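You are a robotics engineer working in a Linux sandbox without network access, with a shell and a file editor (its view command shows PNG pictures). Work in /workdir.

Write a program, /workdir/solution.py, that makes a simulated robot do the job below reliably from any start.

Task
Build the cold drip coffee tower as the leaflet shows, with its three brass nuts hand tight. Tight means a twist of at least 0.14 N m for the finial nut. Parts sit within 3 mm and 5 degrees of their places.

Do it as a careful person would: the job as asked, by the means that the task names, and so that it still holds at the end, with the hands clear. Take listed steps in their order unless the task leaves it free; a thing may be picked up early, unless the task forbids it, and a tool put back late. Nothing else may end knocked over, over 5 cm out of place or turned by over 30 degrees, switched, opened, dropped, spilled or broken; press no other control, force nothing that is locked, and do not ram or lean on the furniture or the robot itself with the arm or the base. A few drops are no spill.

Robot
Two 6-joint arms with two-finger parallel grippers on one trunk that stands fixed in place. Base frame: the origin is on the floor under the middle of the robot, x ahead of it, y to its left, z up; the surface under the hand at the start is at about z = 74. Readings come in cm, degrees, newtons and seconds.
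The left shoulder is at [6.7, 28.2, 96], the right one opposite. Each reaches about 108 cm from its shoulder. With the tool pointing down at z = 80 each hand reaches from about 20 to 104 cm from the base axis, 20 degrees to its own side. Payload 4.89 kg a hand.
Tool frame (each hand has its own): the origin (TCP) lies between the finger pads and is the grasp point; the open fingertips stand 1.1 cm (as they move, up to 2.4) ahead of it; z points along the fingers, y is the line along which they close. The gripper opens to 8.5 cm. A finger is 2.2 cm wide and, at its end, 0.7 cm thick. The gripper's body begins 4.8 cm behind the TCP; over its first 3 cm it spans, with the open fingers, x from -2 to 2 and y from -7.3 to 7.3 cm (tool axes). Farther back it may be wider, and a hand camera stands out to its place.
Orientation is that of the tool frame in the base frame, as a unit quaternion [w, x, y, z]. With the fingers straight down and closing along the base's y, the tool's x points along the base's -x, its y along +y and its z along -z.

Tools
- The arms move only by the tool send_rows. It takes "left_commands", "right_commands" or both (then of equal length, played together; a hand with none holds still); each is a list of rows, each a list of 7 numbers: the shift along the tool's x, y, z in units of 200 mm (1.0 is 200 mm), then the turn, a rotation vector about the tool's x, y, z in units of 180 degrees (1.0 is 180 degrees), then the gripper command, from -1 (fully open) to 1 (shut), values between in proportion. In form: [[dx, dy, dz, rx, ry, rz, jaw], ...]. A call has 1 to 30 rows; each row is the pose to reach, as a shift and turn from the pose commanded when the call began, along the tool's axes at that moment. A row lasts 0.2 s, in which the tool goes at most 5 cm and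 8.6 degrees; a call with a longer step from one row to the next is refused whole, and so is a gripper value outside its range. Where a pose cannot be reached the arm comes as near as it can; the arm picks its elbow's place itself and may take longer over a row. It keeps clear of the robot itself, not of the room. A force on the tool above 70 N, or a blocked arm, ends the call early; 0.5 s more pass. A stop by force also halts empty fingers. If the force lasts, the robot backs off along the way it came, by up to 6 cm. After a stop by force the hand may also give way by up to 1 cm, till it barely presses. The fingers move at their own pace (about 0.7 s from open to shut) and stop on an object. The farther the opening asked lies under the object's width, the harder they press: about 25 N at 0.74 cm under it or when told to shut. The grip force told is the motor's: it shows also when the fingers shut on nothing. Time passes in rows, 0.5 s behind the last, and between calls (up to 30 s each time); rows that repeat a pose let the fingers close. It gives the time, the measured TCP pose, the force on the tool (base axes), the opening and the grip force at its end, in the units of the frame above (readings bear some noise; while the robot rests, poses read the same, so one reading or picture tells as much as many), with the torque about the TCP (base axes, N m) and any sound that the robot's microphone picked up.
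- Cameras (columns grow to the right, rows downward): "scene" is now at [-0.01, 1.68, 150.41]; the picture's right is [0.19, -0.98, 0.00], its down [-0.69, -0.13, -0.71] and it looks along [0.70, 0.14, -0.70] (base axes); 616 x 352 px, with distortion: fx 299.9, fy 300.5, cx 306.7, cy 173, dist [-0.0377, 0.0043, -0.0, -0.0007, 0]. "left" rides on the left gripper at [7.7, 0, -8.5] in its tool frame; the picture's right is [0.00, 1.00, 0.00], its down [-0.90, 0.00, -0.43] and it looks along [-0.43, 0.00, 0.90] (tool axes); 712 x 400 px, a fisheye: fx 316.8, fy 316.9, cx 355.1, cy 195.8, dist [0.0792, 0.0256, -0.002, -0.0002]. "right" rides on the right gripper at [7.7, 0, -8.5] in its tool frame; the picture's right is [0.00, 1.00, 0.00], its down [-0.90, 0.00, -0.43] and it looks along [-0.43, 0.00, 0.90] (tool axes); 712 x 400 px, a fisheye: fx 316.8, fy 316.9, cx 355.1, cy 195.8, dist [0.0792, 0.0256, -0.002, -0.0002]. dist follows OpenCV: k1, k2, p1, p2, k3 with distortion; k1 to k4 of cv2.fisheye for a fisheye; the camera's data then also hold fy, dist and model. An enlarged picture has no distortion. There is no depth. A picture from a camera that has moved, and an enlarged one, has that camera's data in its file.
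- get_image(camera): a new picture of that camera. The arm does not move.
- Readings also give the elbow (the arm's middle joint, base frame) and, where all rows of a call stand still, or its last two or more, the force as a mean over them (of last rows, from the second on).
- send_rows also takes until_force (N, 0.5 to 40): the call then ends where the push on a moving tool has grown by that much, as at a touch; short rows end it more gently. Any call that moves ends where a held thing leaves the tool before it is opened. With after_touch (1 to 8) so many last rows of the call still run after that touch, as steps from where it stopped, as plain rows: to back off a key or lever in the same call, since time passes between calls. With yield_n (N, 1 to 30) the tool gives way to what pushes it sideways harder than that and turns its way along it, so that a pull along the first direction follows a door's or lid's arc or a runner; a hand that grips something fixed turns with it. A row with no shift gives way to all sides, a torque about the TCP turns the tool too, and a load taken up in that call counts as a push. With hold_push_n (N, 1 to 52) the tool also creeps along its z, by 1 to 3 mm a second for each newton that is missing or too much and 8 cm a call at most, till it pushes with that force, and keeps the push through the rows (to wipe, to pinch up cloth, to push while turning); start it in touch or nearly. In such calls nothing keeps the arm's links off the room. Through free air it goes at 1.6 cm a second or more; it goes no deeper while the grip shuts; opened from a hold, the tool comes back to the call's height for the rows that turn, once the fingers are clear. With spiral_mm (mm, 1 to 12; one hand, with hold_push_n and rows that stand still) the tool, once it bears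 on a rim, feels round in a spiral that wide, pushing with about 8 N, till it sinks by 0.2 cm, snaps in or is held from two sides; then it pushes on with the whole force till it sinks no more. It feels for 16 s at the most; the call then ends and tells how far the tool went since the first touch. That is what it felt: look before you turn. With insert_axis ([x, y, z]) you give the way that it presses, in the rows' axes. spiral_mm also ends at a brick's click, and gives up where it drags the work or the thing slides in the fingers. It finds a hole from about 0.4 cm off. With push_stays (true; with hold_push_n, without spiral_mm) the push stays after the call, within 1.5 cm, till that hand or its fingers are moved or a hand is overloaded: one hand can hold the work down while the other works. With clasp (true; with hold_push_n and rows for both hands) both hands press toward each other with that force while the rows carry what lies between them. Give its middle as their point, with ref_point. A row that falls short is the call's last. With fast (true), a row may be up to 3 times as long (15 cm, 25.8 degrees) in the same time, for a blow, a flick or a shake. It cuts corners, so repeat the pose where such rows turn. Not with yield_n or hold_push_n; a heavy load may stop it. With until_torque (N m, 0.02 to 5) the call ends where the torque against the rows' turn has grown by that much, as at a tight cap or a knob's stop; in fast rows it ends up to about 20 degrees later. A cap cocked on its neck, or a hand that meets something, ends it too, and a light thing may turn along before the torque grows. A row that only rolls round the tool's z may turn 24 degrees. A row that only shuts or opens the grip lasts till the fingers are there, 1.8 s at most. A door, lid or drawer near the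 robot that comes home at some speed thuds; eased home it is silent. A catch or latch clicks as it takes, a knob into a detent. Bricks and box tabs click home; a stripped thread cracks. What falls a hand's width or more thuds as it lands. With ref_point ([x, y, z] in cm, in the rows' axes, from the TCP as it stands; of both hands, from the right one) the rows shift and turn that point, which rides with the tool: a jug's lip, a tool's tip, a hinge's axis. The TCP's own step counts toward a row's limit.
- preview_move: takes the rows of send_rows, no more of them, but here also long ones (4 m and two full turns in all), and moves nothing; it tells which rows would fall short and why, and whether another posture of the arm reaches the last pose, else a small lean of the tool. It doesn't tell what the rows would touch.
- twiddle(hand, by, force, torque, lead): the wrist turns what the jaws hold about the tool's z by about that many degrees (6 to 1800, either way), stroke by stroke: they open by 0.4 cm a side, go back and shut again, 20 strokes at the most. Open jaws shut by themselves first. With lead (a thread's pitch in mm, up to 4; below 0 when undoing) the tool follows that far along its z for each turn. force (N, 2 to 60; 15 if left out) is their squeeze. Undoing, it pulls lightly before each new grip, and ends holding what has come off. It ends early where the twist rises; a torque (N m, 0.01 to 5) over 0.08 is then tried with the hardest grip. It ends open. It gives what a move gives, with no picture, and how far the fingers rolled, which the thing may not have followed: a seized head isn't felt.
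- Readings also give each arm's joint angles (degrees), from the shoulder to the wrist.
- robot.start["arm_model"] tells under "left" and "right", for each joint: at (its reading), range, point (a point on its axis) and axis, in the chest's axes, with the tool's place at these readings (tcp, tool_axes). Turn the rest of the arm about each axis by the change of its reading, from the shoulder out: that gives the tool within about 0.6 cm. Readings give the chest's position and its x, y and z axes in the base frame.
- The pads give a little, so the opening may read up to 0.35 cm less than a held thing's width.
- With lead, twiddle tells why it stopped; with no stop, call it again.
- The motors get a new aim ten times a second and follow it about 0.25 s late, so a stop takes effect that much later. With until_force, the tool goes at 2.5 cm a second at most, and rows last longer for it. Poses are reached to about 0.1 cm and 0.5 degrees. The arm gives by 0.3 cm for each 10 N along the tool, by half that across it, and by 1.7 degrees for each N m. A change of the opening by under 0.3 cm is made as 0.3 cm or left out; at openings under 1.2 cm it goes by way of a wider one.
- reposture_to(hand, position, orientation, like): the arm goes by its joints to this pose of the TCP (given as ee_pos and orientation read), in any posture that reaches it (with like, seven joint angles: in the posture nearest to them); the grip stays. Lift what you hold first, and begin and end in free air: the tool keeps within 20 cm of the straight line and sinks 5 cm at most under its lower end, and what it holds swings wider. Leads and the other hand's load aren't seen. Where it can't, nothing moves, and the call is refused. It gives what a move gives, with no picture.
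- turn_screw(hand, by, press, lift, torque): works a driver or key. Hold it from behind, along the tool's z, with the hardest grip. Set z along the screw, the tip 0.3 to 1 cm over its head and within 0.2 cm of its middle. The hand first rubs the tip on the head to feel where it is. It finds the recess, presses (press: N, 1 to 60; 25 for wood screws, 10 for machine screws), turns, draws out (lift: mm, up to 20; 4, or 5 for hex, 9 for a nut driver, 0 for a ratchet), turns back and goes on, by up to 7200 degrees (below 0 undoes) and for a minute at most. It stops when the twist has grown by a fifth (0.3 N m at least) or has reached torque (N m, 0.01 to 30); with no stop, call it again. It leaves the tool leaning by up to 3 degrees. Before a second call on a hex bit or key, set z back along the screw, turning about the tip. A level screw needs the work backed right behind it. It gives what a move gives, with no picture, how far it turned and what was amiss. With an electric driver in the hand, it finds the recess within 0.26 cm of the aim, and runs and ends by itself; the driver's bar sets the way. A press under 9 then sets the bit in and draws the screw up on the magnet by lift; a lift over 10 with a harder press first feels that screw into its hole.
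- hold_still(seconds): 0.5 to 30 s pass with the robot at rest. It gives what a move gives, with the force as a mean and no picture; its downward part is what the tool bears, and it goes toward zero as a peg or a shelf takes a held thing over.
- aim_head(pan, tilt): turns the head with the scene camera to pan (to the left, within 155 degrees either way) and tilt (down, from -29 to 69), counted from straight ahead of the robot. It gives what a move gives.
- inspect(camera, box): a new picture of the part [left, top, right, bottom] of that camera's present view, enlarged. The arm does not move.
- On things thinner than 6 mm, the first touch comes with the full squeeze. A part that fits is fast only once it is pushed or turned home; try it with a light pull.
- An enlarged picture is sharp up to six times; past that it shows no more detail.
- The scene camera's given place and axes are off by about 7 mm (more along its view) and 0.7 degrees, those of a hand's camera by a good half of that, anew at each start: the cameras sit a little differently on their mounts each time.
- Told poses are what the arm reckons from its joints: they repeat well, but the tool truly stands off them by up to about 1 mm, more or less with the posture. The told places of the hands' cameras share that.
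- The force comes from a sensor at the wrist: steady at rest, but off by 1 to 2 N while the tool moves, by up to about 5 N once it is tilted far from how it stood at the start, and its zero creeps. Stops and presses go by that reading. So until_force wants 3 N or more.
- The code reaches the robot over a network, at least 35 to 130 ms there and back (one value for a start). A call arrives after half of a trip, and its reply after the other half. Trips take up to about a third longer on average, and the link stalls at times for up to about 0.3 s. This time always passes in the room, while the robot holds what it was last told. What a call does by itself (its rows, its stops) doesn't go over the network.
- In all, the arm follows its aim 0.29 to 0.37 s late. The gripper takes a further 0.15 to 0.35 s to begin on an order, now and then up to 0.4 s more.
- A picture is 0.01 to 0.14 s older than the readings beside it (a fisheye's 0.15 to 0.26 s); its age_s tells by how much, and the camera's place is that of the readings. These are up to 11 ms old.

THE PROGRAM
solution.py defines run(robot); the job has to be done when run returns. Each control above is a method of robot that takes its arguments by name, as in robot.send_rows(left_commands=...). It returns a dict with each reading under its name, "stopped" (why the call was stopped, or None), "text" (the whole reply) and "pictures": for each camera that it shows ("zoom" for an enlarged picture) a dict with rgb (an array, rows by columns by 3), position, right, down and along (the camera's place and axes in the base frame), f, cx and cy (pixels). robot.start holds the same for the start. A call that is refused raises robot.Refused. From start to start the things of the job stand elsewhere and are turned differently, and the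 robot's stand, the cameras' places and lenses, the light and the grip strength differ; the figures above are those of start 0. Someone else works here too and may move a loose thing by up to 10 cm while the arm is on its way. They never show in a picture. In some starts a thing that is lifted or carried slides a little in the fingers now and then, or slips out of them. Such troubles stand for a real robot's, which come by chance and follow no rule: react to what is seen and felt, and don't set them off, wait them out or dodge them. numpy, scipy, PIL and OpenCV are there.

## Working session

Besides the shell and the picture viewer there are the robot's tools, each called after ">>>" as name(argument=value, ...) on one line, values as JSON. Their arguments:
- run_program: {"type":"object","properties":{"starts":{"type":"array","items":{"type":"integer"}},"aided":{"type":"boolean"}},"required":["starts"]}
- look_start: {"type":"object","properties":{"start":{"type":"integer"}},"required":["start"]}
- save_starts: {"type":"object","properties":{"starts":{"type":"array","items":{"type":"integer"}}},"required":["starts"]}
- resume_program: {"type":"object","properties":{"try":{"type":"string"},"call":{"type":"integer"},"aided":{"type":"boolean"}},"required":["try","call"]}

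Start 0 reads:
time_s: 0.0
left_ee_pos: [53.88, 31.13, 102.88]
left_orientation: [0.0, -0.001, 1.0, 0.0]
left_contact_force: [0.0, 0.0, 0.0]
left_ft_torque: [0.0, 0.0, 0.0]
left_width: 8.53
left_grasp_force: 0.0
left_joint angles: [-3.1, -0.4, 0.0, 107.3, 107.0, 90.0, -2.9]
left_elbow: [5.81, 41.31, 138.49]
right_ee_pos: [59.48, -24.3, 99.41]
right_orientation: [0.0, 0.0, 1.0, 0.0]
right_contact_force: [0.0, 0.0, 0.0]
right_ft_torque: [0.0, 0.0, 0.0]
right_width: 8.53
right_grasp_force: 0.2
right_joint angles: [4.5, 11.1, 0.0, 100.0, 111.0, 90.0, 4.6]
right_elbow: [14.12, -40.7, 137.69]
chest position: [-0.01, 0.01, 96.02]
chest axes: [[1.0, -0.0004, 0.0], [0.0004, 1.0, 0.0], [0.0, 0.0, 1.0]]
head pan, tilt: [11.1, 44.5]
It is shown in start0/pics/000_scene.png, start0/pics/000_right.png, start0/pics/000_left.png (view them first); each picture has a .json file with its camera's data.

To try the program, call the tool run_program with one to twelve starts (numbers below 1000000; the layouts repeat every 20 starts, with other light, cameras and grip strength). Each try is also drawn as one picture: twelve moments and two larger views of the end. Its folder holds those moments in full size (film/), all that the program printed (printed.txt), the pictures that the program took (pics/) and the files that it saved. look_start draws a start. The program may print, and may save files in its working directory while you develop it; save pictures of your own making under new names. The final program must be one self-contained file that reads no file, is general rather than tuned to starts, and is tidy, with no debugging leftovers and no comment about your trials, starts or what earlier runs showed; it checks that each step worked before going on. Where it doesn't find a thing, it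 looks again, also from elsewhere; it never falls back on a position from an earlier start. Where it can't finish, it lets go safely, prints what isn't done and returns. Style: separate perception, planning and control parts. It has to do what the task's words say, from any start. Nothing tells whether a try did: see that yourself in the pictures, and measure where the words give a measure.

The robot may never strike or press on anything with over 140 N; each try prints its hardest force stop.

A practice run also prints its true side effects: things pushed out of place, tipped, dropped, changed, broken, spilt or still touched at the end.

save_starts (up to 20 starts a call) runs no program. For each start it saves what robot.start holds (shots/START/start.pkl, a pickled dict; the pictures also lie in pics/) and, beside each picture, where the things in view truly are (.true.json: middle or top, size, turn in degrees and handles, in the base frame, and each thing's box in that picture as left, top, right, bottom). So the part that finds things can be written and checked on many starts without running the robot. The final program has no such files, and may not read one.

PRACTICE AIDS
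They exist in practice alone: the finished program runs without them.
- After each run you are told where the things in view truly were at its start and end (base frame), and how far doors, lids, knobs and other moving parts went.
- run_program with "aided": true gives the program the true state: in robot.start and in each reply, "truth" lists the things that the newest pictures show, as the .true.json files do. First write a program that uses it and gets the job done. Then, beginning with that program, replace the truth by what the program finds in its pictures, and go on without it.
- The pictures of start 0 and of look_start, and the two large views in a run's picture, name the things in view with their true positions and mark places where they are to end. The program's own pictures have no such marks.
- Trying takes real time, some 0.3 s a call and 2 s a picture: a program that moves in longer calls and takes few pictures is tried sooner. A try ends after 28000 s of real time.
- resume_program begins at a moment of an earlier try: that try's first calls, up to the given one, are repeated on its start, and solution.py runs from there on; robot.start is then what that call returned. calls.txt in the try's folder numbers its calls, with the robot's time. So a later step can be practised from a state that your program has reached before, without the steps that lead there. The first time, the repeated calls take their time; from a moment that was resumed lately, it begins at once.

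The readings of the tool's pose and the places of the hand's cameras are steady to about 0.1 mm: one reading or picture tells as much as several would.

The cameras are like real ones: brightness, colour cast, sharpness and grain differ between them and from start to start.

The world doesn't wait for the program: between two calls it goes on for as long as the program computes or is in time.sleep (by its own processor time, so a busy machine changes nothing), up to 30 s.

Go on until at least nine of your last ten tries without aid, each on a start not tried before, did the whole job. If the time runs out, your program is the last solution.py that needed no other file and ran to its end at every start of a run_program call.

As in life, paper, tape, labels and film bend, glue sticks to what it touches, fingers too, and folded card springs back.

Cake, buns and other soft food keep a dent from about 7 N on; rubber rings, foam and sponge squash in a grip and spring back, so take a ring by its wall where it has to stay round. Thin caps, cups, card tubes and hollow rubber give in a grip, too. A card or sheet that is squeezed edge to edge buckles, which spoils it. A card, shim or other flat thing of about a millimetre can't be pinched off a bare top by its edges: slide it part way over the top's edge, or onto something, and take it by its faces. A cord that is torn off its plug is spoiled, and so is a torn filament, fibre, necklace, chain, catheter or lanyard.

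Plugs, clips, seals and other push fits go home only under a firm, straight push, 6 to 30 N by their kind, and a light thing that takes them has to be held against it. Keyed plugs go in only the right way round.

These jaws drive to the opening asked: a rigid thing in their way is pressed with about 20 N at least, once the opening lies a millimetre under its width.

```bash
cd /workdir; ls -laR . | head -50; cat start0/pics/*.json; nproc; python3 --version
```

```text
.:
total 16
drwxr-xr-x  4 agent agent 4096 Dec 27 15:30 .
drwxr-xr-x 22 root  root  4096 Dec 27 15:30 ..
drwxr-xr-x  2 agent agent 4096 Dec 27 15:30 pics
drwxr-xr-x  3 agent agent 4096 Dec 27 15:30 start0

./pics:
total 8
drwxr-xr-x 2 agent agent 4096 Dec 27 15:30 .
drwxr-xr-x 4 agent agent 4096 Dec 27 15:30 ..

./start0:
total 12
drwxr-xr-x 3 agent agent 4096 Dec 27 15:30 .
drwxr-xr-x 4 agent agent 4096 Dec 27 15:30 ..
drwxr-xr-x 2 agent agent 4096 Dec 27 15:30 pics

./start0/pics:
total 1132
drwxr-xr-x 2 agent agent   4096 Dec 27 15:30 .
drwxr-xr-x 3 agent agent   4096 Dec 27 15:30 ..
-rw-r--r-- 1 agent agent    268 Jan  1  1970 000_left.json
-rw-r--r-- 1 agent agent 448701 Jan  1  1970 000_left.png
-rw-r--r-- 1 agent agent    270 Jan  1  1970 000_right.json
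-rw-r--r-- 1 agent agent 362966 Jan  1  1970 000_right.png
-rw-r--r-- 1 agent agent    270 Jan  1  1970 000_scene.json
-rw-r--r-- 1 agent agent 321750 Jan  1  1970 000_scene.png
{"position": [46.17, 31.17, 111.33], "right": [-0.0036, 1.0, -0.0009], "down": [0.903, 0.0036, 0.4297], "along": [0.4297, 0.0008, -0.903], "f": 316.8, "cx": 355.1, "cy": 195.8, "fy": 316.9, "dist": [0.0792, 0.0256, -0.002, -0.0002], "model": "fisheye", "age_s": 0.194}{"position": [51.75, -24.35, 107.9], "right": [-0.0009, 1.0, -0.0002], "down": [0.9035, 0.0009, 0.4286], "along": [0.4286, 0.0002, -0.9035], "f": 316.8, "cx": 355.1, "cy": 195.8, "fy": 316.9, "dist": [0.0792, 0.0256, -0.002, -0.0002], "model": "fisheye", "age_s": 0.191}{"position": [-0.01, 1.68, 150.41], "right": [0.192, -0.9814, 0.0], "down": [-0.6875, -0.1345, -0.7136], "along": [0.7004, 0.137, -0.7005], "f": 299.9, "cx": 306.7, "cy": 173.0, "fy": 300.5, "dist": [-0.0377, 0.0043, -0.0, -0.0007, 0], "model": "radial", "age_s": 0.109}2
Python 3.13.15
```

View /workdir/start0/pics/000_scene.png

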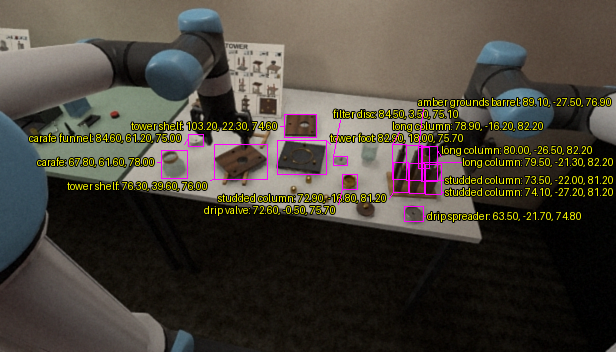

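View /workdir/start0/pics/000_right.png

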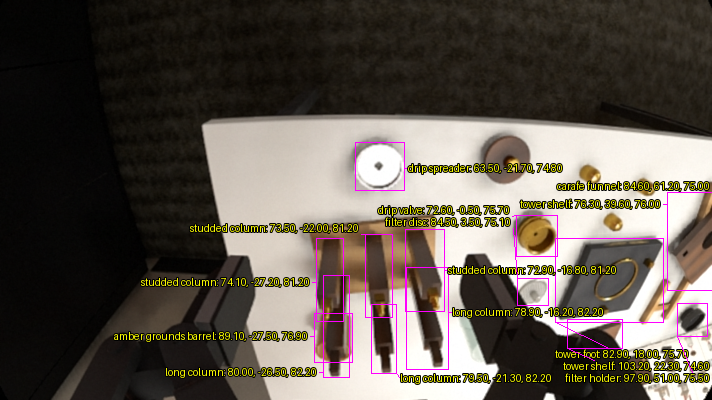

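View /workdir/start0/pics/000_left.png

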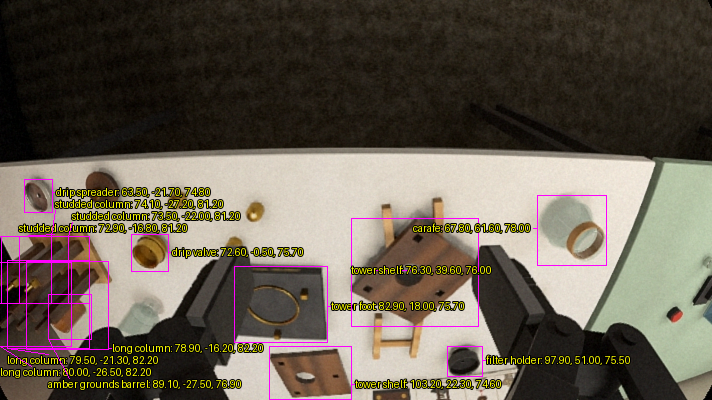

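>>> save_starts(starts=[0,1,2,3,4,5,6,7,8,9,10,11,12,13,14,15,16,17,18,19])

```text
shots/0: start.pkl, pics/000_scene.true.json, pics/000_right.true.json, pics/000_left.true.json
shots/1: start.pkl, pics/000_scene.true.json, pics/000_right.true.json, pics/000_left.true.json
shots/2: start.pkl, pics/000_scene.true.json, pics/000_right.true.json, pics/000_left.true.json
shots/3: start.pkl, pics/000_scene.true.json, pics/000_right.true.json, pics/000_left.true.json
shots/4: start.pkl, pics/000_scene.true.json, pics/000_right.true.json, pics/000_left.true.json
shots/5: start.pkl, pics/000_scene.true.json, pics/000_right.true.json, pics/000_left.true.json
shots/6: start.pkl, pics/000_scene.true.json, pics/000_right.true.json, pics/000_left.true.json
shots/7: start.pkl, pics/000_scene.true.json, pics/000_right.true.json, pics/000_left.true.json
shots/8: start.pkl, pics/000_scene.true.json, pics/000_right.true.json, pics/000_left.true.json
shots/9: start.pkl, pics/000_scene.true.json, pics/000_right.true.json, pics/000_left.true.json
shots/10: start.pkl, pics/000_scene.true.json, pics/000_right.true.json, pics/000_left.true.json
shots/11: start.pkl, pics/000_scene.true.json, pics/000_right.true.json, pics/000_left.true.json
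shots/12: start.pkl, pics/000_scene.true.json, pics/000_right.true.json, pics/000_left.true.json
shots/13: start.pkl, pics/000_scene.true.json, pics/000_right.true.json, pics/000_left.true.json
shots/14: start.pkl, pics/000_scene.true.json, pics/000_right.true.json, pics/000_left.true.json
shots/15: start.pkl, pics/000_scene.true.json, pics/000_right.true.json, pics/000_left.true.json
shots/16: start.pkl, pics/000_scene.true.json, pics/000_right.true.json, pics/000_left.true.json
shots/17: start.pkl, pics/000_scene.true.json, pics/000_right.true.json, pics/000_left.true.json
shots/18: start.pkl, pics/000_scene.true.json, pics/000_right.true.json, pics/000_left.true.json
shots/19: start.pkl, pics/000_scene.true.json, pics/000_right.true.json, pics/000_left.true.json
```

```bash
cd /workdir; ls shots/0 shots/0/pics; python3 -c "
import json
d=json.load(open('shots/0/pics/000_scene.true.json'))
print(type(d))
for x in (d if isinstance(d,list) else d.items()): print(x)
import pickle
s=pickle.load(open('shots/0/start.pkl','rb'))
for k,v in s.items():
    if k!='pictures': print(k,':',v)
print({k:{kk:(vv if kk!='rgb' else vv.shape) for kk,vv in v.items()} for k,v in s['pictures'].items()})
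"; pip list 2>/dev/null; free -g
```

```text
shots/0:
pics
start.pkl

shots/0/pics:
000_left.json
000_left.png
000_left.true.json
000_right.json
000_right.png
000_right.true.json
000_scene.json
000_scene.png
000_scene.true.json
<class 'dict'>
('time_s', 0.0)
('things', [{'name': 'tower foot', 'centre': [82.9, 18.0, 75.7], 'size': [16.0, 14.6, 3.5], 'yaw': -90.0, 'tilt': 0, 'foot_top_z': [74.0, 77.5], 'box': [277, 140, 326, 174]}, {'name': 'long column', 'centre': [78.9, -16.2, 82.2], 'size': [2.0, 2.0, 14.5], 'yaw': -84.0, 'tilt': 0, 'foot_top_z': [75.0, 89.5], 'box': [392, 144, 406, 179]}, {'name': 'studded column', 'centre': [72.9, -16.8, 81.2], 'size': [2.0, 2.0, 12.4], 'yaw': -84.0, 'tilt': 0, 'foot_top_z': [75.0, 87.4], 'box': [393, 162, 408, 192]}, {'name': 'long column', 'centre': [79.5, -21.3, 82.2], 'size': [2.0, 2.0, 14.5], 'yaw': -84.0, 'tilt': 0, 'foot_top_z': [75.0, 89.5], 'box': [406, 145, 422, 180]}, {'name': 'studded column', 'centre': [73.5, -22.0, 81.2], 'size': [2.0, 2.0, 12.4], 'yaw': -84.0, 'tilt': 0, 'foot_top_z': [75.0, 87.4], 'box': [409, 163, 424, 193]}, {'name': 'long column', 'centre': [80.0, -26.5, 82.2], 'size': [2.0, 2.0, 14.5], 'yaw': -84.0, 'tilt': 0, 'foot_top_z': [75.0, 89.5], 'box': [421, 146, 437, 181]}, {'name': 'studded column', 'centre': [74.1, -27.2, 81.2], 'size': [2.0, 2.0, 12.4], 'yaw': -84.0, 'tilt': 0, 'foot_top_z': [75.0, 87.4], 'box': [425, 164, 441, 194]}, {'name': 'tower shelf', 'centre': [76.3, 39.6, 76.0], 'size': [14.4, 13.0, 1.2], 'yaw': -36.0, 'tilt': 0, 'foot_top_z': [75.4, 76.6], 'box': [214, 144, 267, 179]}, {'name': 'tower shelf', 'centre': [103.2, 22.3, 74.6], 'size': [14.4, 13.0, 1.2], 'yaw': 10.0, 'tilt': 0, 'foot_top_z': [74.0, 75.2], 'box': [284, 114, 316, 137]}, {'name': 'carafe', 'centre': [67.8, 61.6, 78.0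], 'size': [7.6, 7.6, 8.0], 'yaw': -3.0, 'tilt': 0, 'foot_top_z': [74.0, 82.0], 'box': [161, 150, 187, 178]}, {'name': 'carafe funnel', 'centre': [84.6, 61.2, 75.0], 'size': [5.4, 5.4, 2.0], 'yaw': 121.0, 'tilt': 0, 'foot_top_z': [74.0, 76.0], 'box': [188, 134, 203, 146]}, {'name': 'filter holder', 'centre': [97.9, 51.0, 75.5], 'size': [6.0, 6.0, 3.1], 'yaw': -128.0, 'tilt': 0, 'foot_top_z': [74.0, 77.1]}, {'name': 'filter disc', 'centre': [84.5, 3.5, 75.1], 'size': [5.1, 5.1, 2.2], 'yaw': -53.0, 'tilt': 0, 'foot_top_z': [74.0, 76.2], 'box': [333, 156, 347, 165]}, {'name': 'amber grounds barrel', 'centre': [89.1, -27.5, 76.9], 'size': [5.2, 5.2, 5.8], 'yaw': 75.0, 'tilt': 0, 'foot_top_z': [74.0, 79.8], 'box': [418, 147, 429, 168]}, {'name': 'drip spreader', 'centre': [63.5, -21.7, 74.8], 'size': [5.4, 5.4, 1.7], 'yaw': -142.0, 'tilt': 0, 'foot_top_z': [74.0, 75.7], 'box': [404, 206, 423, 221]}, {'name': 'drip valve', 'centre': [72.6, -0.5, 75.7], 'size': [5.0, 5.0, 3.4], 'yaw': 97.0, 'tilt': 0, 'foot_top_z': [74.0, 77.4], 'box': [342, 174, 357, 189]}])
stopped : None
text : time_s: 0.0
left_ee_pos: [53.88, 31.13, 102.88]
left_orientation: [0.0, -0.001, 1.0, 0.0]
left_contact_force: [0.0, 0.0, 0.0]
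left_ft_torque: [0.0, 0.0, 0.0]
left_width: 8.53
left_grasp_force: 0.0
left_joint angles: [-3.1, -0.4, 0.0, 107.3, 107.0, 90.0, -2.9]
left_elbow: [5.81, 41.31, 138.49]
right_ee_pos: [59.48, -24.3, 99.41]
right_orientation: [0.0, 0.0, 1.0, 0.0]
right_contact_force: [0.0, 0.0, 0.0]
right_ft_torque: [0.0, 0.0, 0.0]
right_width: 8.53
right_grasp_force: 0.2
right_joint angles: [4.5, 11.1, 0.0, 100.0, 111.0, 90.0, 4.6]
right_elbow: [14.12, -40.7, 137.69]
chest position: [-0.01, 0.01, 96.02]
chest axes: [[1.0, -0.0004, 0.0], [0.0004, 1.0, 0.0], [0.0, 0.0, 1.0]]
head pan, tilt: [11.1, 44.5]
time_s : 0.0
left_ee_pos : [53.88, 31.13, 102.88]
left_orientation : [0.0, -0.001, 1.0, 0.0]
left_contact_force : [0.0, 0.0, 0.0]
left_ft_torque : [0.0, 0.0, 0.0]
left_width : 8.53
left_grasp_force : 0.0
left_joint angles : [-3.1, -0.4, 0.0, 107.3, 107.0, 90.0, -2.9]
left_elbow : [5.81, 41.31, 138.49]
right_ee_pos : [59.48, -24.3, 99.41]
right_orientation : [0.0, 0.0, 1.0, 0.0]
right_contact_force : [0.0, 0.0, 0.0]
right_ft_torque : [0.0, 0.0, 0.0]
right_width : 8.53
right_grasp_force : 0.2
right_joint angles : [4.5, 11.1, 0.0, 100.0, 111.0, 90.0, 4.6]
right_elbow : [14.12, -40.7, 137.69]
chest position : [-0.01, 0.01, 96.02]
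chest axes : [[1.0, -0.0004, 0.0], [0.0004, 1.0, 0.0], [0.0, 0.0, 1.0]]
head pan, tilt : [11.1, 44.5]
arm_model : {'left': {'at': [-3.08, -0.39, 0.0, 107.34, 106.96, 90.01, -2.92], 'range': [[-170.0, 170.0], [-95.0, 112.0], [0.0, 0.0], [2.0, 164.0], [-66.0, 273.0], [-170.0, 170.0], [-175.0, 175.0]], 'point': [[6.0, 42.0, 0.0], [6.74, 28.22, 0.0], [6.74, 28.22, 0.0], [5.75, 41.29, 42.5], [43.19, 43.3, 31.07], [43.87, 30.62, 31.07], [53.86, 31.16, 21.07]], 'axis': [[0.0, 0.0, -1.0], [-0.0538, 0.9986, 0.0], [0.0, 0.0, 0.0], [-0.0538, 0.9986, 0.0], [0.0538, -0.9986, 0.0], [0.9986, 0.0538, 0.0003], [-0.0003, -0.0001, 1.0]], 'slides': [False, False, False, False, False, False, False], 'tcp': [53.87, 31.16, 6.87], 'tool_axes': [[-1.0, -0.0029, -0.0003], [-0.0029, 1.0, 0.0001], [0.0003, 0.0001, -1.0]]}, 'right': {'at': [4.55, 11.08, 0.0, 99.98, 111.03, 89.95, 4.55], 'range': [[-170.0, 170.0], [-95.0, 112.0], [0.0, 0.0], [2.0, 164.0], [-66.0, 273.0], [-170.0, 170.0], [-175.0, 175.0]], 'point': [[6.0, -42.0, 0.0], [4.91, -28.24, 0.0], [4.91, -28.24, 0.0], [14.09, -40.65, 41.71], [50.55, -37.75, 27.62], [49.55, -25.09, 27.62], [59.51, -24.29, 17.62]], 'axis': [[0.0, 0.0, 1.0], [-0.0793, 0.9968, 0.0], [0.0, 0.0, 0.0], [-0.0793, 0.9968, 0.0], [0.0793, -0.9968, 0.0], [-0.9968, -0.0793, 0.0006], [-0.0006, 0.0008, -1.0]], 'slides': [False, False, False, False, False, False, False], 'tcp': [59.5, -24.28, 3.41], 'tool_axes': [[-1.0, 0.0, 0.0006], [0.0, 1.0, 0.0008], [-0.0006, 0.0008, -1.0]]}}
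{'scene': {'position': array([-1.0000e-02,  1.6800e+00,  1.5041e+02]), 'right': array([ 0.192 , -0.9814,  0.    ]), 'down': array([-0.6875, -0.1345, -0.7136]), 'along': array([ 0.7004,  0.137 , -0.7005]), 'f': 299.9, 'cx': 306.7, 'cy': 173.0, 'fy': 300.5, 'dist': array([-0.0377,  0.0043, -0.    , -0.0007,  0.    ]), 'model': 'radial', 'age_s': 0.109, 'rgb': (352, 616, 3)}, 'right': {'position': array([ 51.75, -24.35, 107.9 ]), 'right': array([-9.e-04,  1.e+00, -2.e-04]), 'down': array([9.035e-01, 9.000e-04, 4.286e-01]), 'along': array([ 4.286e-01,  2.000e-04, -9.035e-01]), 'f': 316.8, 'cx': 355.1, 'cy': 195.8, 'fy': 316.9, 'dist': array([ 0.0792,  0.0256, -0.002 , -0.0002]), 'model': 'fisheye', 'age_s': 0.191, 'rgb': (400, 712, 3)}, 'left': {'position': array([ 46.17,  31.17, 111.33]), 'right': array([-3.6e-03,  1.0e+00, -9.0e-04]), 'down': array([0.903 , 0.0036, 0.4297]), 'along': array([ 4.297e-01,  8.000e-04, -9.030e-01]), 'f': 316.8, 'cx': 355.1, 'cy': 195.8, 'fy': 316.9, 'dist': array([ 0.0792,  0.0256, -0.002 , -0.0002]), 'model': 'fisheye', 'age_s': 0.194, 'rgb': (400, 712, 3)}}
               total        used        free      shared  buff/cache   available
Mem:               3           0           3           0           0           3
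Swap:              0           0           0
```

>>> look_start(start=1)

```text
time_s: 0.0
left_ee_pos: [60.23, 28.04, 99.35]
left_orientation: [0.0, 0.0, 1.0, 0.0]
left_contact_force: [0.0, 0.0, 0.0]
left_ft_torque: [0.0, 0.0, 0.0]
left_width: 8.52
left_grasp_force: 0.0
left_joint angles: [0.5, 10.6, 0.0, 100.7, 111.4, 90.0, 0.5]
left_elbow: [13.8, 41.2, 137.8]
right_ee_pos: [67.54, -28.47, 105.11]
right_orientation: [0.0, 0.0, 1.0, 0.0]
right_contact_force: [0.0, 0.0, 0.0]
right_ft_torque: [0.0, 0.0, 0.0]
right_width: 8.52
right_grasp_force: 0.0
right_joint angles: [0.1, 17.9, 0.0, 82.6, 100.5, 90.0, 0.1]
right_elbow: [19.01, -41.31, 136.4]
chest position: [0.02, -0.01, 96.01]
chest axes: [[1.0, -0.0004, 0.0], [0.0004, 1.0, 0.0], [0.0, 0.0, 1.0]]
head pan, tilt: [1.0, 43.3]
pictures: runs/002_start1/pics/000_scene.png, runs/002_start1/pics/000_right.png, runs/002_start1/pics/000_left.png
```

View /workdir/runs/002_start1/pics/000_scene.png

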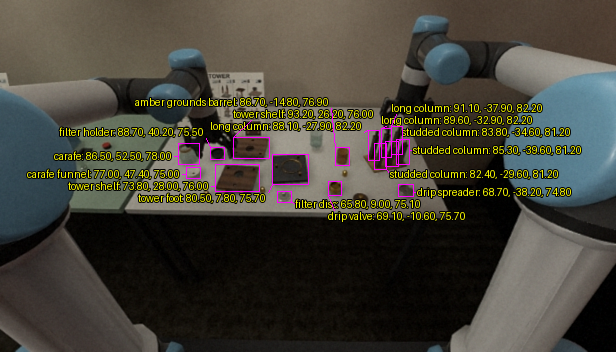

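```bash
cd /workdir; python3 -c "
import json,pickle
for s in range(20):
    T={}
    for c in ['scene','left','right']:
        d=json.load(open(f'shots/{s}/pics/000_{c}.true.json'))
        for t in d['things']:
            T[(t['name'],tuple(t['centre']))]=t
    st=pickle.load(open(f'shots/{s}/start.pkl','rb'))
    print('==',s,st['left_ee_pos'],st['right_ee_pos'],st['head pan, tilt'], len(T))
    if s<4:
      for k,t in sorted(T.items()): print('  ',t['name'],t['centre'],t['size'],t['yaw'],t['tilt'],t['foot_top_z'],{k:v for k,v in t.items() if k not in ['name','centre','size','yaw','tilt','foot_top_z','box']})
"; python3 -c "
import numpy,scipy,cv2,PIL;print(numpy.__version__,scipy.__version__,cv2.__version__,PIL.__version__)
import importlib
for m in ['matplotlib','sklearn','torch','numba','skimage','mujoco']:
    try: importlib.import_module(m);print(m,'ok')
    except Exception as e: print(m,'no')
"; which gcc g++ cc
```

```text
== 0 [53.88, 31.13, 102.88] [59.48, -24.3, 99.41] [11.1, 44.5] 16
   amber grounds barrel [89.1, -27.5, 76.9] [5.2, 5.2, 5.8] 75.0 0 [74.0, 79.8] {}
   carafe [67.8, 61.6, 78.0] [7.6, 7.6, 8.0] -3.0 0 [74.0, 82.0] {}
   carafe funnel [84.6, 61.2, 75.0] [5.4, 5.4, 2.0] 121.0 0 [74.0, 76.0] {}
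   drip spreader [63.5, -21.7, 74.8] [5.4, 5.4, 1.7] -142.0 0 [74.0, 75.7] {}
   drip valve [72.6, -0.5, 75.7] [5.0, 5.0, 3.4] 97.0 0 [74.0, 77.4] {}
   filter disc [84.5, 3.5, 75.1] [5.1, 5.1, 2.2] -53.0 0 [74.0, 76.2] {}
   filter holder [97.9, 51.0, 75.5] [6.0, 6.0, 3.1] -128.0 0 [74.0, 77.1] {}
   long column [78.9, -16.2, 82.2] [2.0, 2.0, 14.5] -84.0 0 [75.0, 89.5] {}
   long column [79.5, -21.3, 82.2] [2.0, 2.0, 14.5] -84.0 0 [75.0, 89.5] {}
   long column [80.0, -26.5, 82.2] [2.0, 2.0, 14.5] -84.0 0 [75.0, 89.5] {}
   studded column [72.9, -16.8, 81.2] [2.0, 2.0, 12.4] -84.0 0 [75.0, 87.4] {}
   studded column [73.5, -22.0, 81.2] [2.0, 2.0, 12.4] -84.0 0 [75.0, 87.4] {}
   studded column [74.1, -27.2, 81.2] [2.0, 2.0, 12.4] -84.0 0 [75.0, 87.4] {}
   tower foot [82.9, 18.0, 75.7] [16.0, 14.6, 3.5] -90.0 0 [74.0, 77.5] {}
   tower shelf [76.3, 39.6, 76.0] [14.4, 13.0, 1.2] -36.0 0 [75.4, 76.6] {}
   tower shelf [103.2, 22.3, 74.6] [14.4, 13.0, 1.2] 10.0 0 [74.0, 75.2] {}
== 1 [60.23, 28.04, 99.35] [67.54, -28.47, 105.11] [1.0, 43.3] 16
   amber grounds barrel [86.7, -14.8, 76.9] [5.2, 5.2, 5.8] 121.0 0 [74.0, 79.8] {}
   carafe [86.5, 52.5, 78.0] [7.6, 7.6, 8.0] 9.0 0 [74.0, 82.0] {}
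   carafe funnel [77.0, 47.4, 75.0] [5.4, 5.4, 2.0] -25.0 0 [74.0, 76.0] {}
   drip spreader [68.7, -38.2, 74.8] [5.4, 5.4, 1.7] -71.0 0 [74.0, 75.7] {}
   drip valve [69.1, -10.6, 75.7] [5.0, 5.0, 3.4] -46.0 0 [74.0, 77.4] {}
   filter disc [65.8, 9.0, 75.1] [5.1, 5.1, 2.2] -90.0 0 [74.0, 76.2] {}
   filter holder [88.7, 40.2, 75.5] [6.0, 6.0, 3.1] 80.0 0 [74.0, 77.1] {}
   long column [88.1, -27.9, 82.2] [2.0, 2.0, 14.5] -74.0 0 [75.0, 89.5] {}
   long column [89.6, -32.9, 82.2] [2.0, 2.0, 14.5] -74.0 0 [75.0, 89.5] {}
   long column [91.1, -37.9, 82.2] [2.0, 2.0, 14.5] -74.0 0 [75.0, 89.5] {}
   studded column [82.4, -29.6, 81.2] [2.0, 2.0, 12.4] -74.0 0 [75.0, 87.4] {}
   studded column [83.8, -34.6, 81.2] [2.0, 2.0, 12.4] -74.0 0 [75.0, 87.4] {}
   studded column [85.3, -39.6, 81.2] [2.0, 2.0, 12.4] -74.0 0 [75.0, 87.4] {}
   tower foot [80.5, 7.8, 75.7] [16.0, 14.6, 3.5] 5.0 0 [74.0, 77.5] {}
   tower shelf [73.8, 28.0, 76.0] [14.4, 13.0, 1.2] 86.0 0 [75.4, 76.6] {}
   tower shelf [93.2, 26.2, 76.0] [14.4, 13.0, 1.2] -93.0 0 [75.4, 76.6] {}
== 2 [60.74, 32.59, 100.33] [57.67, -19.75, 101.87] [1.9, 43.6] 16
   amber grounds barrel [86.8, -6.9, 76.9] [5.2, 5.2, 5.8] -107.0 0 [74.0, 79.8] {}
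   carafe [98.1, 43.3, 78.0] [7.6, 7.6, 8.0] -86.0 0 [74.0, 82.0] {}
   carafe funnel [83.9, 48.1, 75.0] [5.4, 5.4, 2.0] 169.0 0 [74.0, 76.0] {}
   drip spreader [63.7, -13.8, 74.8] [5.4, 5.4, 1.7] -24.0 0 [74.0, 75.7] {}
   drip valve [66.3, -5.0, 75.7] [5.0, 5.0, 3.4] -44.0 0 [74.0, 77.4] {}
   filter disc [74.0, -10.8, 75.1] [5.1, 5.1, 2.2] -87.0 0 [74.0, 76.2] {}
   filter holder [66.1, 47.8, 75.5] [6.0, 6.0, 3.1] -121.0 0 [74.0, 77.1] {}
   long column [90.4, -26.6, 82.2] [2.0, 2.0, 14.5] -59.0 0 [75.0, 89.5] {}
   long column [93.1, -31.1, 82.2] [2.0, 2.0, 14.5] -59.0 0 [75.0, 89.5] {}
   long column [95.8, -35.5, 82.2] [2.0, 2.0, 14.5] -59.0 0 [75.0, 89.5] {}
   studded column [85.3, -29.8, 81.2] [2.0, 2.0, 12.4] -59.0 0 [75.0, 87.4] {}
   studded column [88.0, -34.2, 81.2] [2.0, 2.0, 12.4] -59.0 0 [75.0, 87.4] {}
   studded column [90.7, -38.6, 81.2] [2.0, 2.0, 12.4] -59.0 0 [75.0, 87.4] {}
   tower foot [80.5, 8.4, 75.7] [16.0, 14.6, 3.5] -80.0 0 [74.0, 77.5] {}
   tower shelf [75.2, 29.6, 76.0] [14.4, 13.0, 1.2] -91.0 0 [75.4, 76.6] {}
   tower shelf [92.3, 28.6, 76.0] [14.4, 13.0, 1.2] -109.0 0 [75.4, 76.6] {}
== 3 [55.03, 26.18, 104.35] [58.14, -21.55, 99.65] [-0.2, 43.1] 16
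   amber grounds barrel [78.8, -49.5, 76.9] [5.2, 5.2, 5.8] 171.0 0 [74.0, 79.8] {}
   carafe [86.7, 48.2, 78.0] [7.6, 7.6, 8.0] 21.0 0 [74.0, 82.0] {}
   carafe funnel [75.2, 41.2, 75.0] [5.4, 5.4, 2.0] -117.0 0 [74.0, 76.0] {}
   drip spreader [64.6, -30.0, 74.8] [5.4, 5.4, 1.7] -113.0 0 [74.0, 75.7] {}
   drip valve [67.7, -13.1, 75.7] [5.0, 5.0, 3.4] -156.0 0 [74.0, 77.4] {}
   filter disc [64.2, 8.9, 75.1] [5.1, 5.1, 2.2] -95.0 0 [74.0, 76.2] {}
   filter holder [65.5, 44.2, 75.5] [6.0, 6.0, 3.1] 96.0 0 [74.0, 77.1] {}
   long column [79.7, -21.5, 82.2] [2.0, 2.0, 14.5] -87.0 0 [75.0, 89.5] {}
   long column [80.0, -26.7, 82.2] [2.0, 2.0, 14.5] -87.0 0 [75.0, 89.5] {}
   long column [80.3, -31.9, 82.2] [2.0, 2.0, 14.5] -87.0 0 [75.0, 89.5] {}
   studded column [73.7, -21.8, 81.2] [2.0, 2.0, 12.4] -87.0 0 [75.0, 87.4] {}
   studded column [74.0, -27.0, 81.2] [2.0, 2.0, 12.4] -87.0 0 [75.0, 87.4] {}
   studded column [74.3, -32.2, 81.2] [2.0, 2.0, 12.4] -87.0 0 [75.0, 87.4] {}
   tower foot [82.5, 0.0, 75.7] [16.0, 14.6, 3.5] -78.0 0 [74.0, 77.5] {}
   tower shelf [69.6, 24.9, 76.0] [14.4, 13.0, 1.2] -92.0 0 [75.4, 76.6] {}
   tower shelf [96.0, 28.4, 75.9] [14.4, 13.0, 1.2] 97.0 10 [74.0, 77.7] {}
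== 4 [52.77, 36.75, 99.24] [55.05, -10.28, 105.42] [17.8, 45.7] 16
== 5 [53.13, 29.69, 107.82] [60.22, -21.89, 102.54] [6.3, 44.5] 16
== 6 [57.01, 27.51, 107.1] [54.01, -15.08, 104.97] [5.0, 43.4] 16
== 7 [50.24, 33.67, 103.92] [40.73, -57.72, 105.61] [2.4, 35.5] 16
== 8 [65.94, 19.97, 104.68] [58.69, -26.46, 99.26] [1.1, 43.1] 16
== 9 [61.0, 44.99, 104.62] [55.18, -9.92, 107.4] [14.0, 45.4] 16
== 10 [61.0, 17.64, 107.29] [60.26, -26.65, 99.22] [0.1, 41.4] 16
== 11 [63.17, 26.89, 98.99] [59.81, -24.58, 108.89] [5.4, 43.5] 16
== 12 [63.3, 30.78, 107.18] [65.35, -21.86, 106.82] [10.4, 42.3] 16
== 13 [52.22, 40.95, 108.34] [64.65, -11.85, 102.87] [11.8, 42.6] 16
== 14 [57.74, 30.8, 102.27] [54.2, -14.65, 102.91] [8.0, 45.3] 16
== 15 [60.66, 35.36, 104.37] [51.89, -21.21, 98.22] [7.9, 41.9] 16
== 16 [66.45, 33.52, 102.0] [54.13, -14.49, 108.41] [12.2, 34.4] 16
== 17 [60.91, 14.04, 100.37] [66.52, -42.64, 106.02] [-1.3, 43.5] 16
== 18 [65.95, 31.05, 98.29] [60.89, -28.79, 105.19] [2.3, 42.6] 16
== 19 [64.9, 22.44, 99.3] [60.69, -28.33, 98.98] [4.8, 44.1] 16
2.3.5 1.16.1 4.12.0 12.3.0
matplotlib no
sklearn no
torch no
numba no
skimage no
mujoco okwhich: no gcc in (/usr/local/sbin:/usr/local/bin:/usr/sbin:/usr/bin:/sbin:/bin)
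which: no g++ in (/usr/local/sbin:/usr/local/bin:/usr/sbin:/usr/bin:/sbin:/bin)
which: no cc in (/usr/local/sbin:/usr/local/bin:/usr/sbin:/usr/bin:/sbin:/bin)
```

```bash
cd /workdir; mkdir -p dev; cat > dev/base.py <<'EOF'
import numpy as np, cv2, pickle, math
from scipy.spatial.transform import Rotation as Rot

def q2R(q):
    return Rot.from_quat([q[1],q[2],q[3],q[0]]).as_matrix()
def R2q(R):
    x,y,z,w=Rot.from_matrix(R).as_quat(); return [float(w),float(x),float(y),float(z)]
def Rz(a): return Rot.from_euler('z',a,degrees=True).as_matrix()
def Ry(a): return Rot.from_euler('y',a,degrees=True).as_matrix()
def Rx(a): return Rot.from_euler('x',a,degrees=True).as_matrix()
DOWN=np.diag([-1.,1.,-1.])
class Bot:
    def __init__(s,robot):
        s.r=robot; s.last=robot.start
        s.jaw={'left':-1,'right':-1}
    def pose(s,h):
        return np.array(s.last[h+'_ee_pos']),q2R(s.last[h+'_orientation'])
    def move(s,h,p,R,jaw=None,step=4.5,**kw):
        if jaw is not None: s.jaw[h]=jaw
        p=np.array(p,float)
        for it in range(5):
            p0,R0=s.pose(h)
            d=R0.T@(p-p0); rv=Rot.from_matrix(R0.T@R).as_rotvec(degrees=True)
            n=int(max(1,math.ceil(np.linalg.norm(d)/step),math.ceil(np.linalg.norm(rv)/8)))
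            rows=[[*(d*k/n/20),*(rv*k/n/180),s.jaw[h]] for k in range(1,min(n,28)+1)]
            rows+= [rows[-1]]
            s.last=s.r.send_rows(**{h+'_commands':[[float(x) for x in r] for r in rows]},**kw)
            if n<=28 or s.last['stopped']: break
        return s.last
EOF
cat > dev/e1.py <<'EOF'
def run(robot):
    b=Bot(robot)
    r=b.move('left',[50,50,110],DOWN)
    print(r['text']); print(r.keys(), r['pictures'].keys())
    r=b.move('right',[45,-45,110],DOWN)
    r=robot.aim_head(pan=15,tilt=32)
    print(r['text'])
    r=robot.get_image(camera='scene')
    print(r['text'])
    for box in ([250,120,370,230],[250,120,310,175],[310,120,370,175],[250,170,310,225],[310,170,370,225]):
        r=robot.inspect(camera='scene',box=box)
        print(r['text'], {k:(v if k!='rgb' else v.shape) for k,v in r['pictures']['zoom'].items()})
    print(r.get('truth'))
EOF
cat dev/base.py dev/e1.py > solution.py
```

```text
(no output)
```

>>> run_program(starts=[0], aided=true)

```text
start 0: the program ran to its end; ended at 6 s after 9 calls; force stops 0; side effects: none; picture: runs/003_start0/film.png
truly, at the start (base frame, cm): tower foot middle [82.9, 18.0, 75.7], turned -90.0 degrees; long column middle [78.9, -16.2, 82.2], turned -84.0 degrees; studded column middle [72.9, -16.8, 81.2], turned -84.0 degrees; long column middle [79.5, -21.3, 82.2], turned -84.0 degrees; studded column middle [73.5, -22.0, 81.2], turned -84.0 degrees; long column middle [80.0, -26.5, 82.2], turned -84.0 degrees; studded column middle [74.1, -27.2, 81.2], turned -84.0 degrees; tower shelf middle [76.3, 39.6, 76.0], turned -36.0 degrees; tower shelf middle [103.2, 22.3, 74.6], turned 10.0 degrees; carafe middle [67.8, 61.6, 78.0], turned -3.0 degrees; carafe funnel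 middle [84.6, 61.2, 75.0], turned 121.0 degrees; filter holder middle [97.9, 51.0, 75.5], turned -128.0 degrees; filter disc middle [84.5, 3.5, 75.1], turned -53.0 degrees; amber grounds barrel middle [89.1, -27.5, 76.9], turned 75.0 degrees; drip spreader middle [63.5, -21.7, 74.8], turned -142.0 degrees; drip valve middle [72.6, -0.5, 75.7], turned 97.0 degrees
truly, at the end (base frame, cm): tower foot middle [82.9, 18.0, 75.7], turned -90.0 degrees; long column middle [78.9, -16.2, 82.2], turned -84.0 degrees; studded column middle [72.9, -16.8, 81.2], turned -84.0 degrees; long column middle [79.5, -21.3, 82.2], turned -84.0 degrees; studded column middle [73.5, -22.0, 81.2], turned -84.0 degrees; long column middle [80.0, -26.5, 82.2], turned -84.0 degrees; studded column middle [74.1, -27.2, 81.2], turned -84.0 degrees; tower shelf middle [76.3, 39.6, 76.0], turned -36.0 degrees; tower shelf middle [103.2, 22.3, 74.6], turned 10.0 degrees; carafe middle [67.8, 61.6, 78.0], turned -3.0 degrees; carafe funnel middle [84.6, 61.2, 75.0], turned 121.0 degrees; filter holder middle [97.9, 51.0, 75.5], turned -128.0 degrees; filter disc middle [84.5, 3.5, 75.1], turned -53.0 degrees; amber grounds barrel middle [89.1, -27.5, 76.9], turned 75.0 degrees; drip spreader middle [63.5, -21.7, 74.8], turned -142.0 degrees; drip valve middle [72.6, -0.5, 75.7], turned 97.0 degrees
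e_s': 0.088, 'rgb': (353, 616, 3)}
6.41 times; it has an f, cx and cy of its own {'position': array([  0.73,   2.49, 152.43]), 'right': array([ 0.2581, -0.9661,  0.    ]), 'down': array([-0.5107, -0.1365, -0.8489]), 'along': array([ 0.8201,  0.2191, -0.5286]), 'f': 1923.1, 'cx': 93.9, 'cy': 19.2, 'age_s': 0.104, 'rgb': (353, 616, 3)}
[{'name': 'tower foot', 'centre': [82.9, 18.0, 75.7], 'size': [16.0, 14.6, 3.5], 'yaw': -90.0, 'tilt': 0, 'foot_top_z': [74.0, 77.5]}, {'name': 'long column', 'centre': [78.9, -16.2, 82.2], 'size': [2.0, 2.0, 14.5], 'yaw': -84.0, 'tilt': 0, 'foot_top_z': [75.0, 89.5]}, {'name': 'studded column', 'centre': [72.9, -16.8, 81.2], 'size': [2.0, 2.0, 12.4], 'yaw': -84.0, 'tilt': 0, 'foot_top_z': [75.0, 87.4]}, {'name': 'long column', 'centre': [79.5, -21.3, 82.2], 'size': [2.0, 2.0, 14.5], 'yaw': -84.0, 'tilt': 0, 'foot_top_z': [75.0, 89.5]}, {'name': 'studded column', 'centre': [73.5, -22.0, 81.2], 'size': [2.0, 2.0, 12.4], 'yaw': -84.0, 'tilt': 0, 'foot_top_z': [75.0, 87.4]}, {'name': 'long column', 'centre': [80.0, -26.5, 82.2], 'size': [2.0, 2.0, 14.5], 'yaw': -84.0, 'tilt': 0, 'foot_top_z': [75.0, 89.5]}, {'name': 'studded column', 'centre': [74.1, -27.2, 81.2], 'size': [2.0, 2.0, 12.4], 'yaw': -84.0, 'tilt': 0, 'foot_top_z': [75.0, 87.4]}, {'name': 'tower shelf', 'centre': [76.3, 39.6, 76.0], 'size': [14.4, 13.0, 1.2], 'yaw': -36.0, 'tilt': 0, 'foot_top_z': [75.4, 76.6]}, {'name': 'tower shelf', 'centre': [103.2, 22.3, 74.6], 'size': [14.4, 13.0, 1.2], 'yaw': 10.0, 'tilt': 0, 'foot_top_z': [74.0, 75.2]}, {'name': 'carafe', 'centre': [67.8, 61.6, 78.0], 'size': [7.6, 7.6, 8.0], 'yaw': -3.0, 'tilt': 0, 'foot_top_z': [74.0, 82.0]}, {'name': 'carafe funnel', 'centre': [84.6, 61.2, 75.0], 'size': [5.4, 5.4, 2.0], 'yaw': 121.0, 'tilt': 0, 'foot_top_z':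 [74.0, 76.0]}, {'name': 'filter holder', 'centre': [97.9, 51.0, 75.5], 'size': [6.0, 6.0, 3.1], 'yaw': -128.0, 'tilt': 0, 'foot_top_z': [74.0, 77.1]}, {'name': 'filter disc', 'centre': [84.5, 3.5, 75.1], 'size': [5.1, 5.1, 2.2], 'yaw': -53.0, 'tilt': 0, 'foot_top_z': [74.0, 76.2]}, {'name': 'amber grounds barrel', 'centre': [89.1, -27.5, 76.9], 'size': [5.2, 5.2, 5.8], 'yaw': 75.0, 'tilt': 0, 'foot_top_z': [74.0, 79.8]}, {'name': 'drip spreader', 'centre': [63.5, -21.7, 74.8], 'size': [5.4, 5.4, 1.7], 'yaw': -142.0, 'tilt': 0, 'foot_top_z': [74.0, 75.7]}, {'name': 'drip valve', 'centre': [72.6, -0.5, 75.7], 'size': [5.0, 5.0, 3.4], 'yaw': 97.0, 'tilt': 0, 'foot_top_z': [74.0, 77.4]}]
```

```bash
cd /workdir; ls -R runs/003_start0; cat runs/003_start0/calls.txt; head -c 3000 runs/003_start0/printed.txt
```

```text
runs/003_start0:
calls.txt
film
film.png
pics
printed.txt
solution.py

runs/003_start0/film:
00_0s.png
01_0s.png
02_5s.png
03_5s.png
04_5s.png
05_5s.png
06_5s.png
07_5s.png
08_5s.png
09_5s.png
10_6s.png
11_6s.png

runs/003_start0/pics:
000_left.json
000_left.png
000_right.json
000_right.png
000_scene.json
000_scene.png
005_scene.json
005_scene.png
006_zoom.json
006_zoom.png
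007_zoom.json
007_zoom.png
008_zoom.json
008_zoom.png
009_zoom.json
009_zoom.png
010_zoom.json
010_zoom.png
1 1.9 s send_rows
2 4.2 s send_rows
3 5.4 s aim_head
4 5.5 s get_image
5 5.5 s inspect
6 5.6 s inspect
7 5.6 s inspect
8 5.7 s inspect
9 5.7 s inspect
time_s: 1.9
left_ee_pos: [49.98, 50.01, 109.97]
left_orientation: [0.0, -0.001, 1.0, -0.001]
left_contact_force: [0.2, -0.1, 0.0]
left_ft_torque: [0.04, 0.02, 0.02]
left_width: 8.53
left_grasp_force: 0.1
left_joint angles: [-27.8, -8.6, 0.0, 104.3, 95.6, 89.9, -27.6]
left_elbow: [0.7, 38.4, 138.0]
right_ee_pos: [59.48, -24.28, 99.41]
right_orientation: [0.0, 0.0, 1.0, 0.0]
right_contact_force: [0.1, -0.2, -0.3]
right_ft_torque: [0.02, 0.0, 0.0]
right_width: 8.53
right_grasp_force: 0.1
right_joint angles: [4.5, 11.1, 0.0, 100.0, 111.0, 90.0, 4.6]
right_elbow: [14.12, -40.7, 137.69]
left joints allow a turn about the tool's z of: [140.0, -200.0]
chest position: [-0.01, 0.01, 96.02]
chest axes: [[1.0, 0.0001, 0.0], [-0.0001, 1.0, 0.0], [0.0, 0.0, 1.0]]
head pan, tilt: [11.1, 44.5]
dict_keys(['stopped', 'text', 'time_s', 'left_ee_pos', 'left_orientation', 'left_contact_force', 'left_ft_torque', 'left_width', 'left_grasp_force', 'left_joint angles', 'left_elbow', 'right_ee_pos', 'right_orientation', 'right_contact_force', 'right_ft_torque', 'right_width', 'right_grasp_force', 'right_joint angles', 'right_elbow', "left joints allow a turn about the tool's z of", 'chest position', 'chest axes', 'head pan, tilt', 'truth', 'pictures']) dict_keys([])
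time_s: 5.4
left_ee_pos: [49.96, 50.02, 109.96]
left_orientation: [0.0, -0.001, 1.0, 0.0]
left_contact_force: [0.1, -0.5, -0.4]
left_ft_torque: [0.07, 0.02, 0.02]
left_width: 8.53
left_grasp_force: 0.0
left_joint angles: [-27.8, -8.6, 0.0, 104.3, 95.7, 90.0, -27.6]
left_elbow: [0.7, 38.4, 138.0]
right_ee_pos: [45.01, -44.98, 110.02]
right_orientation: [0.0, 0.0, 1.0, 0.001]
right_contact_force: [0.2, 0.3, -0.3]
right_ft_torque: [-0.03, 0.01, -0.01]
right_width: 8.53
right_grasp_force: 0.0
right_joint angles: [-24.4, -16.9, 0.0, 110.5, 93.6, 90.0, -24.4]
right_elbow: [-4.99, -36.31, 136.7]
chest position: [-0.01, 0.01, 96.02]
chest axes: [[1.0, 0.0, 0.0], [0.0, 1.0, 0.0], [0.0, 0.0, 1.0]]
head pan, tilt: [15.0, 31.9]
taken
3.20 times; it has an f, cx and cy of its own {'position': array([  0.73,   2.49, 152.43]), 'right': array([ 0.2581, -0.9661,  0.    ]), 'down': array([-0.5107, -0.1365, -0.8489]), 'along': array([ 0.8201,  0.2191, -0.5286]), 'f': 960.7, 'cx': 297.2, 'cy': 169.9, 'age_s': 0.118, 'rgb': (353, 616, 3)}
6.41 times; it has an f, cx and cy of its own {'position': array([  0.73,   2.49, 152.43]), 'right': array([ 0.2581, -0.9661,  0.    ]), 'down': array([-0.5107, -0.1365, -0.8489]), 'along': array([ 0.8201,  0.2191, -0.5286]), 'f': 1923.1, 'cx': 479.6, 'cy': 340.1, 'age_s': 0.088, 'rgb': (353, 616, 3)}
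6.41 times; it has an f, cx and cy of its own {'position': array([  0.73,   2.49, 152.43]), 'right': array([ 0.2581, -0.9661,  0.    ]), 'down': array([-0.5107, -0.1365, -0.8489]), 'along': array([ 0.8201,  0.2191, -0.5286]), 'f': 1923.1, 'cx': 93.9, 'cy': 340.1, 'age_s': 0.104, 'rgb': (353, 616, 3)}
6.41 times; it has an f, cx and cy of its own {'position': array([  0.73,   2.49, 152.43]), 'right':
```

View /workdir/runs/003_start0/film.png

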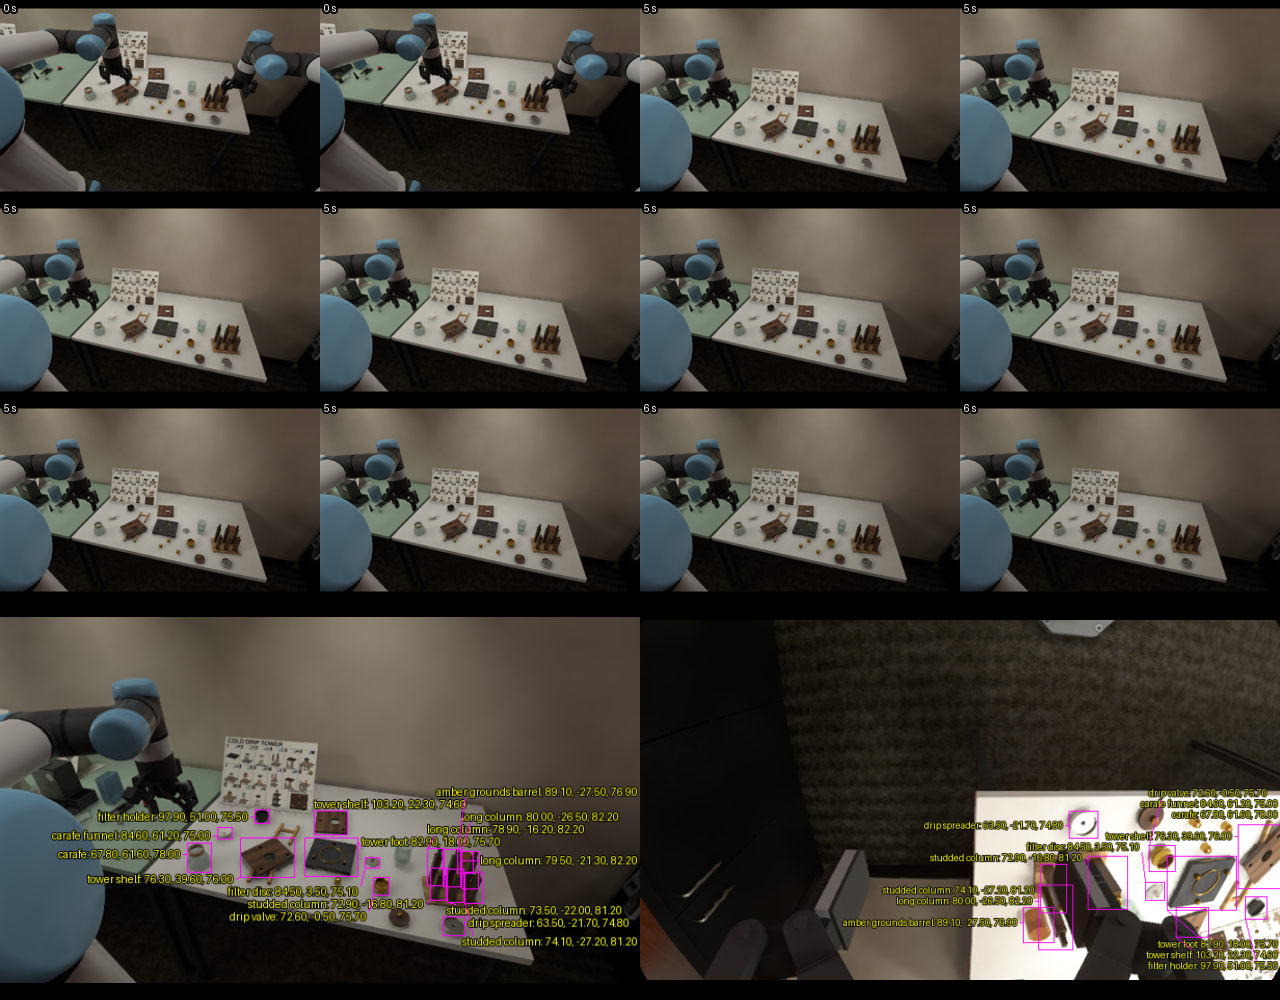

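```bash
cd /workdir; cat > dev/e1.py <<'EOF'
def run(robot):
    b=Bot(robot)
    r=b.move('left',[50,50,110],DOWN)
    r=b.move('right',[45,-45,110],DOWN)
    r=robot.aim_head(pan=15,tilt=32)
    for box in ([200,112,320,190],[210,112,310,160],[210,145,310,195],[170,180,290,260],[280,180,400,260],[360,210,480,310],[340,240,440,300]):
        r=robot.inspect(camera='scene',box=box)
    # hand camera close to the leaflet
    R=Ry(-40)@DOWN
    r=b.move('left',[80,40,108],R)
    print(r['text'])
    robot.get_image(camera='left')
    R=Rz(180)@Ry(0)@DOWN
    r=b.move('left',[85,42,100],Ry(-85)@DOWN)
    print(r['text'])
    robot.get_image(camera='left')
    for x in (200,300,400):
      for y in (50,130,210):
        robot.inspect(camera='left',box=[x,y,x+150,y+90])
EOF
cat dev/base.py dev/e1.py > solution.py
```

```text
(no output)
```

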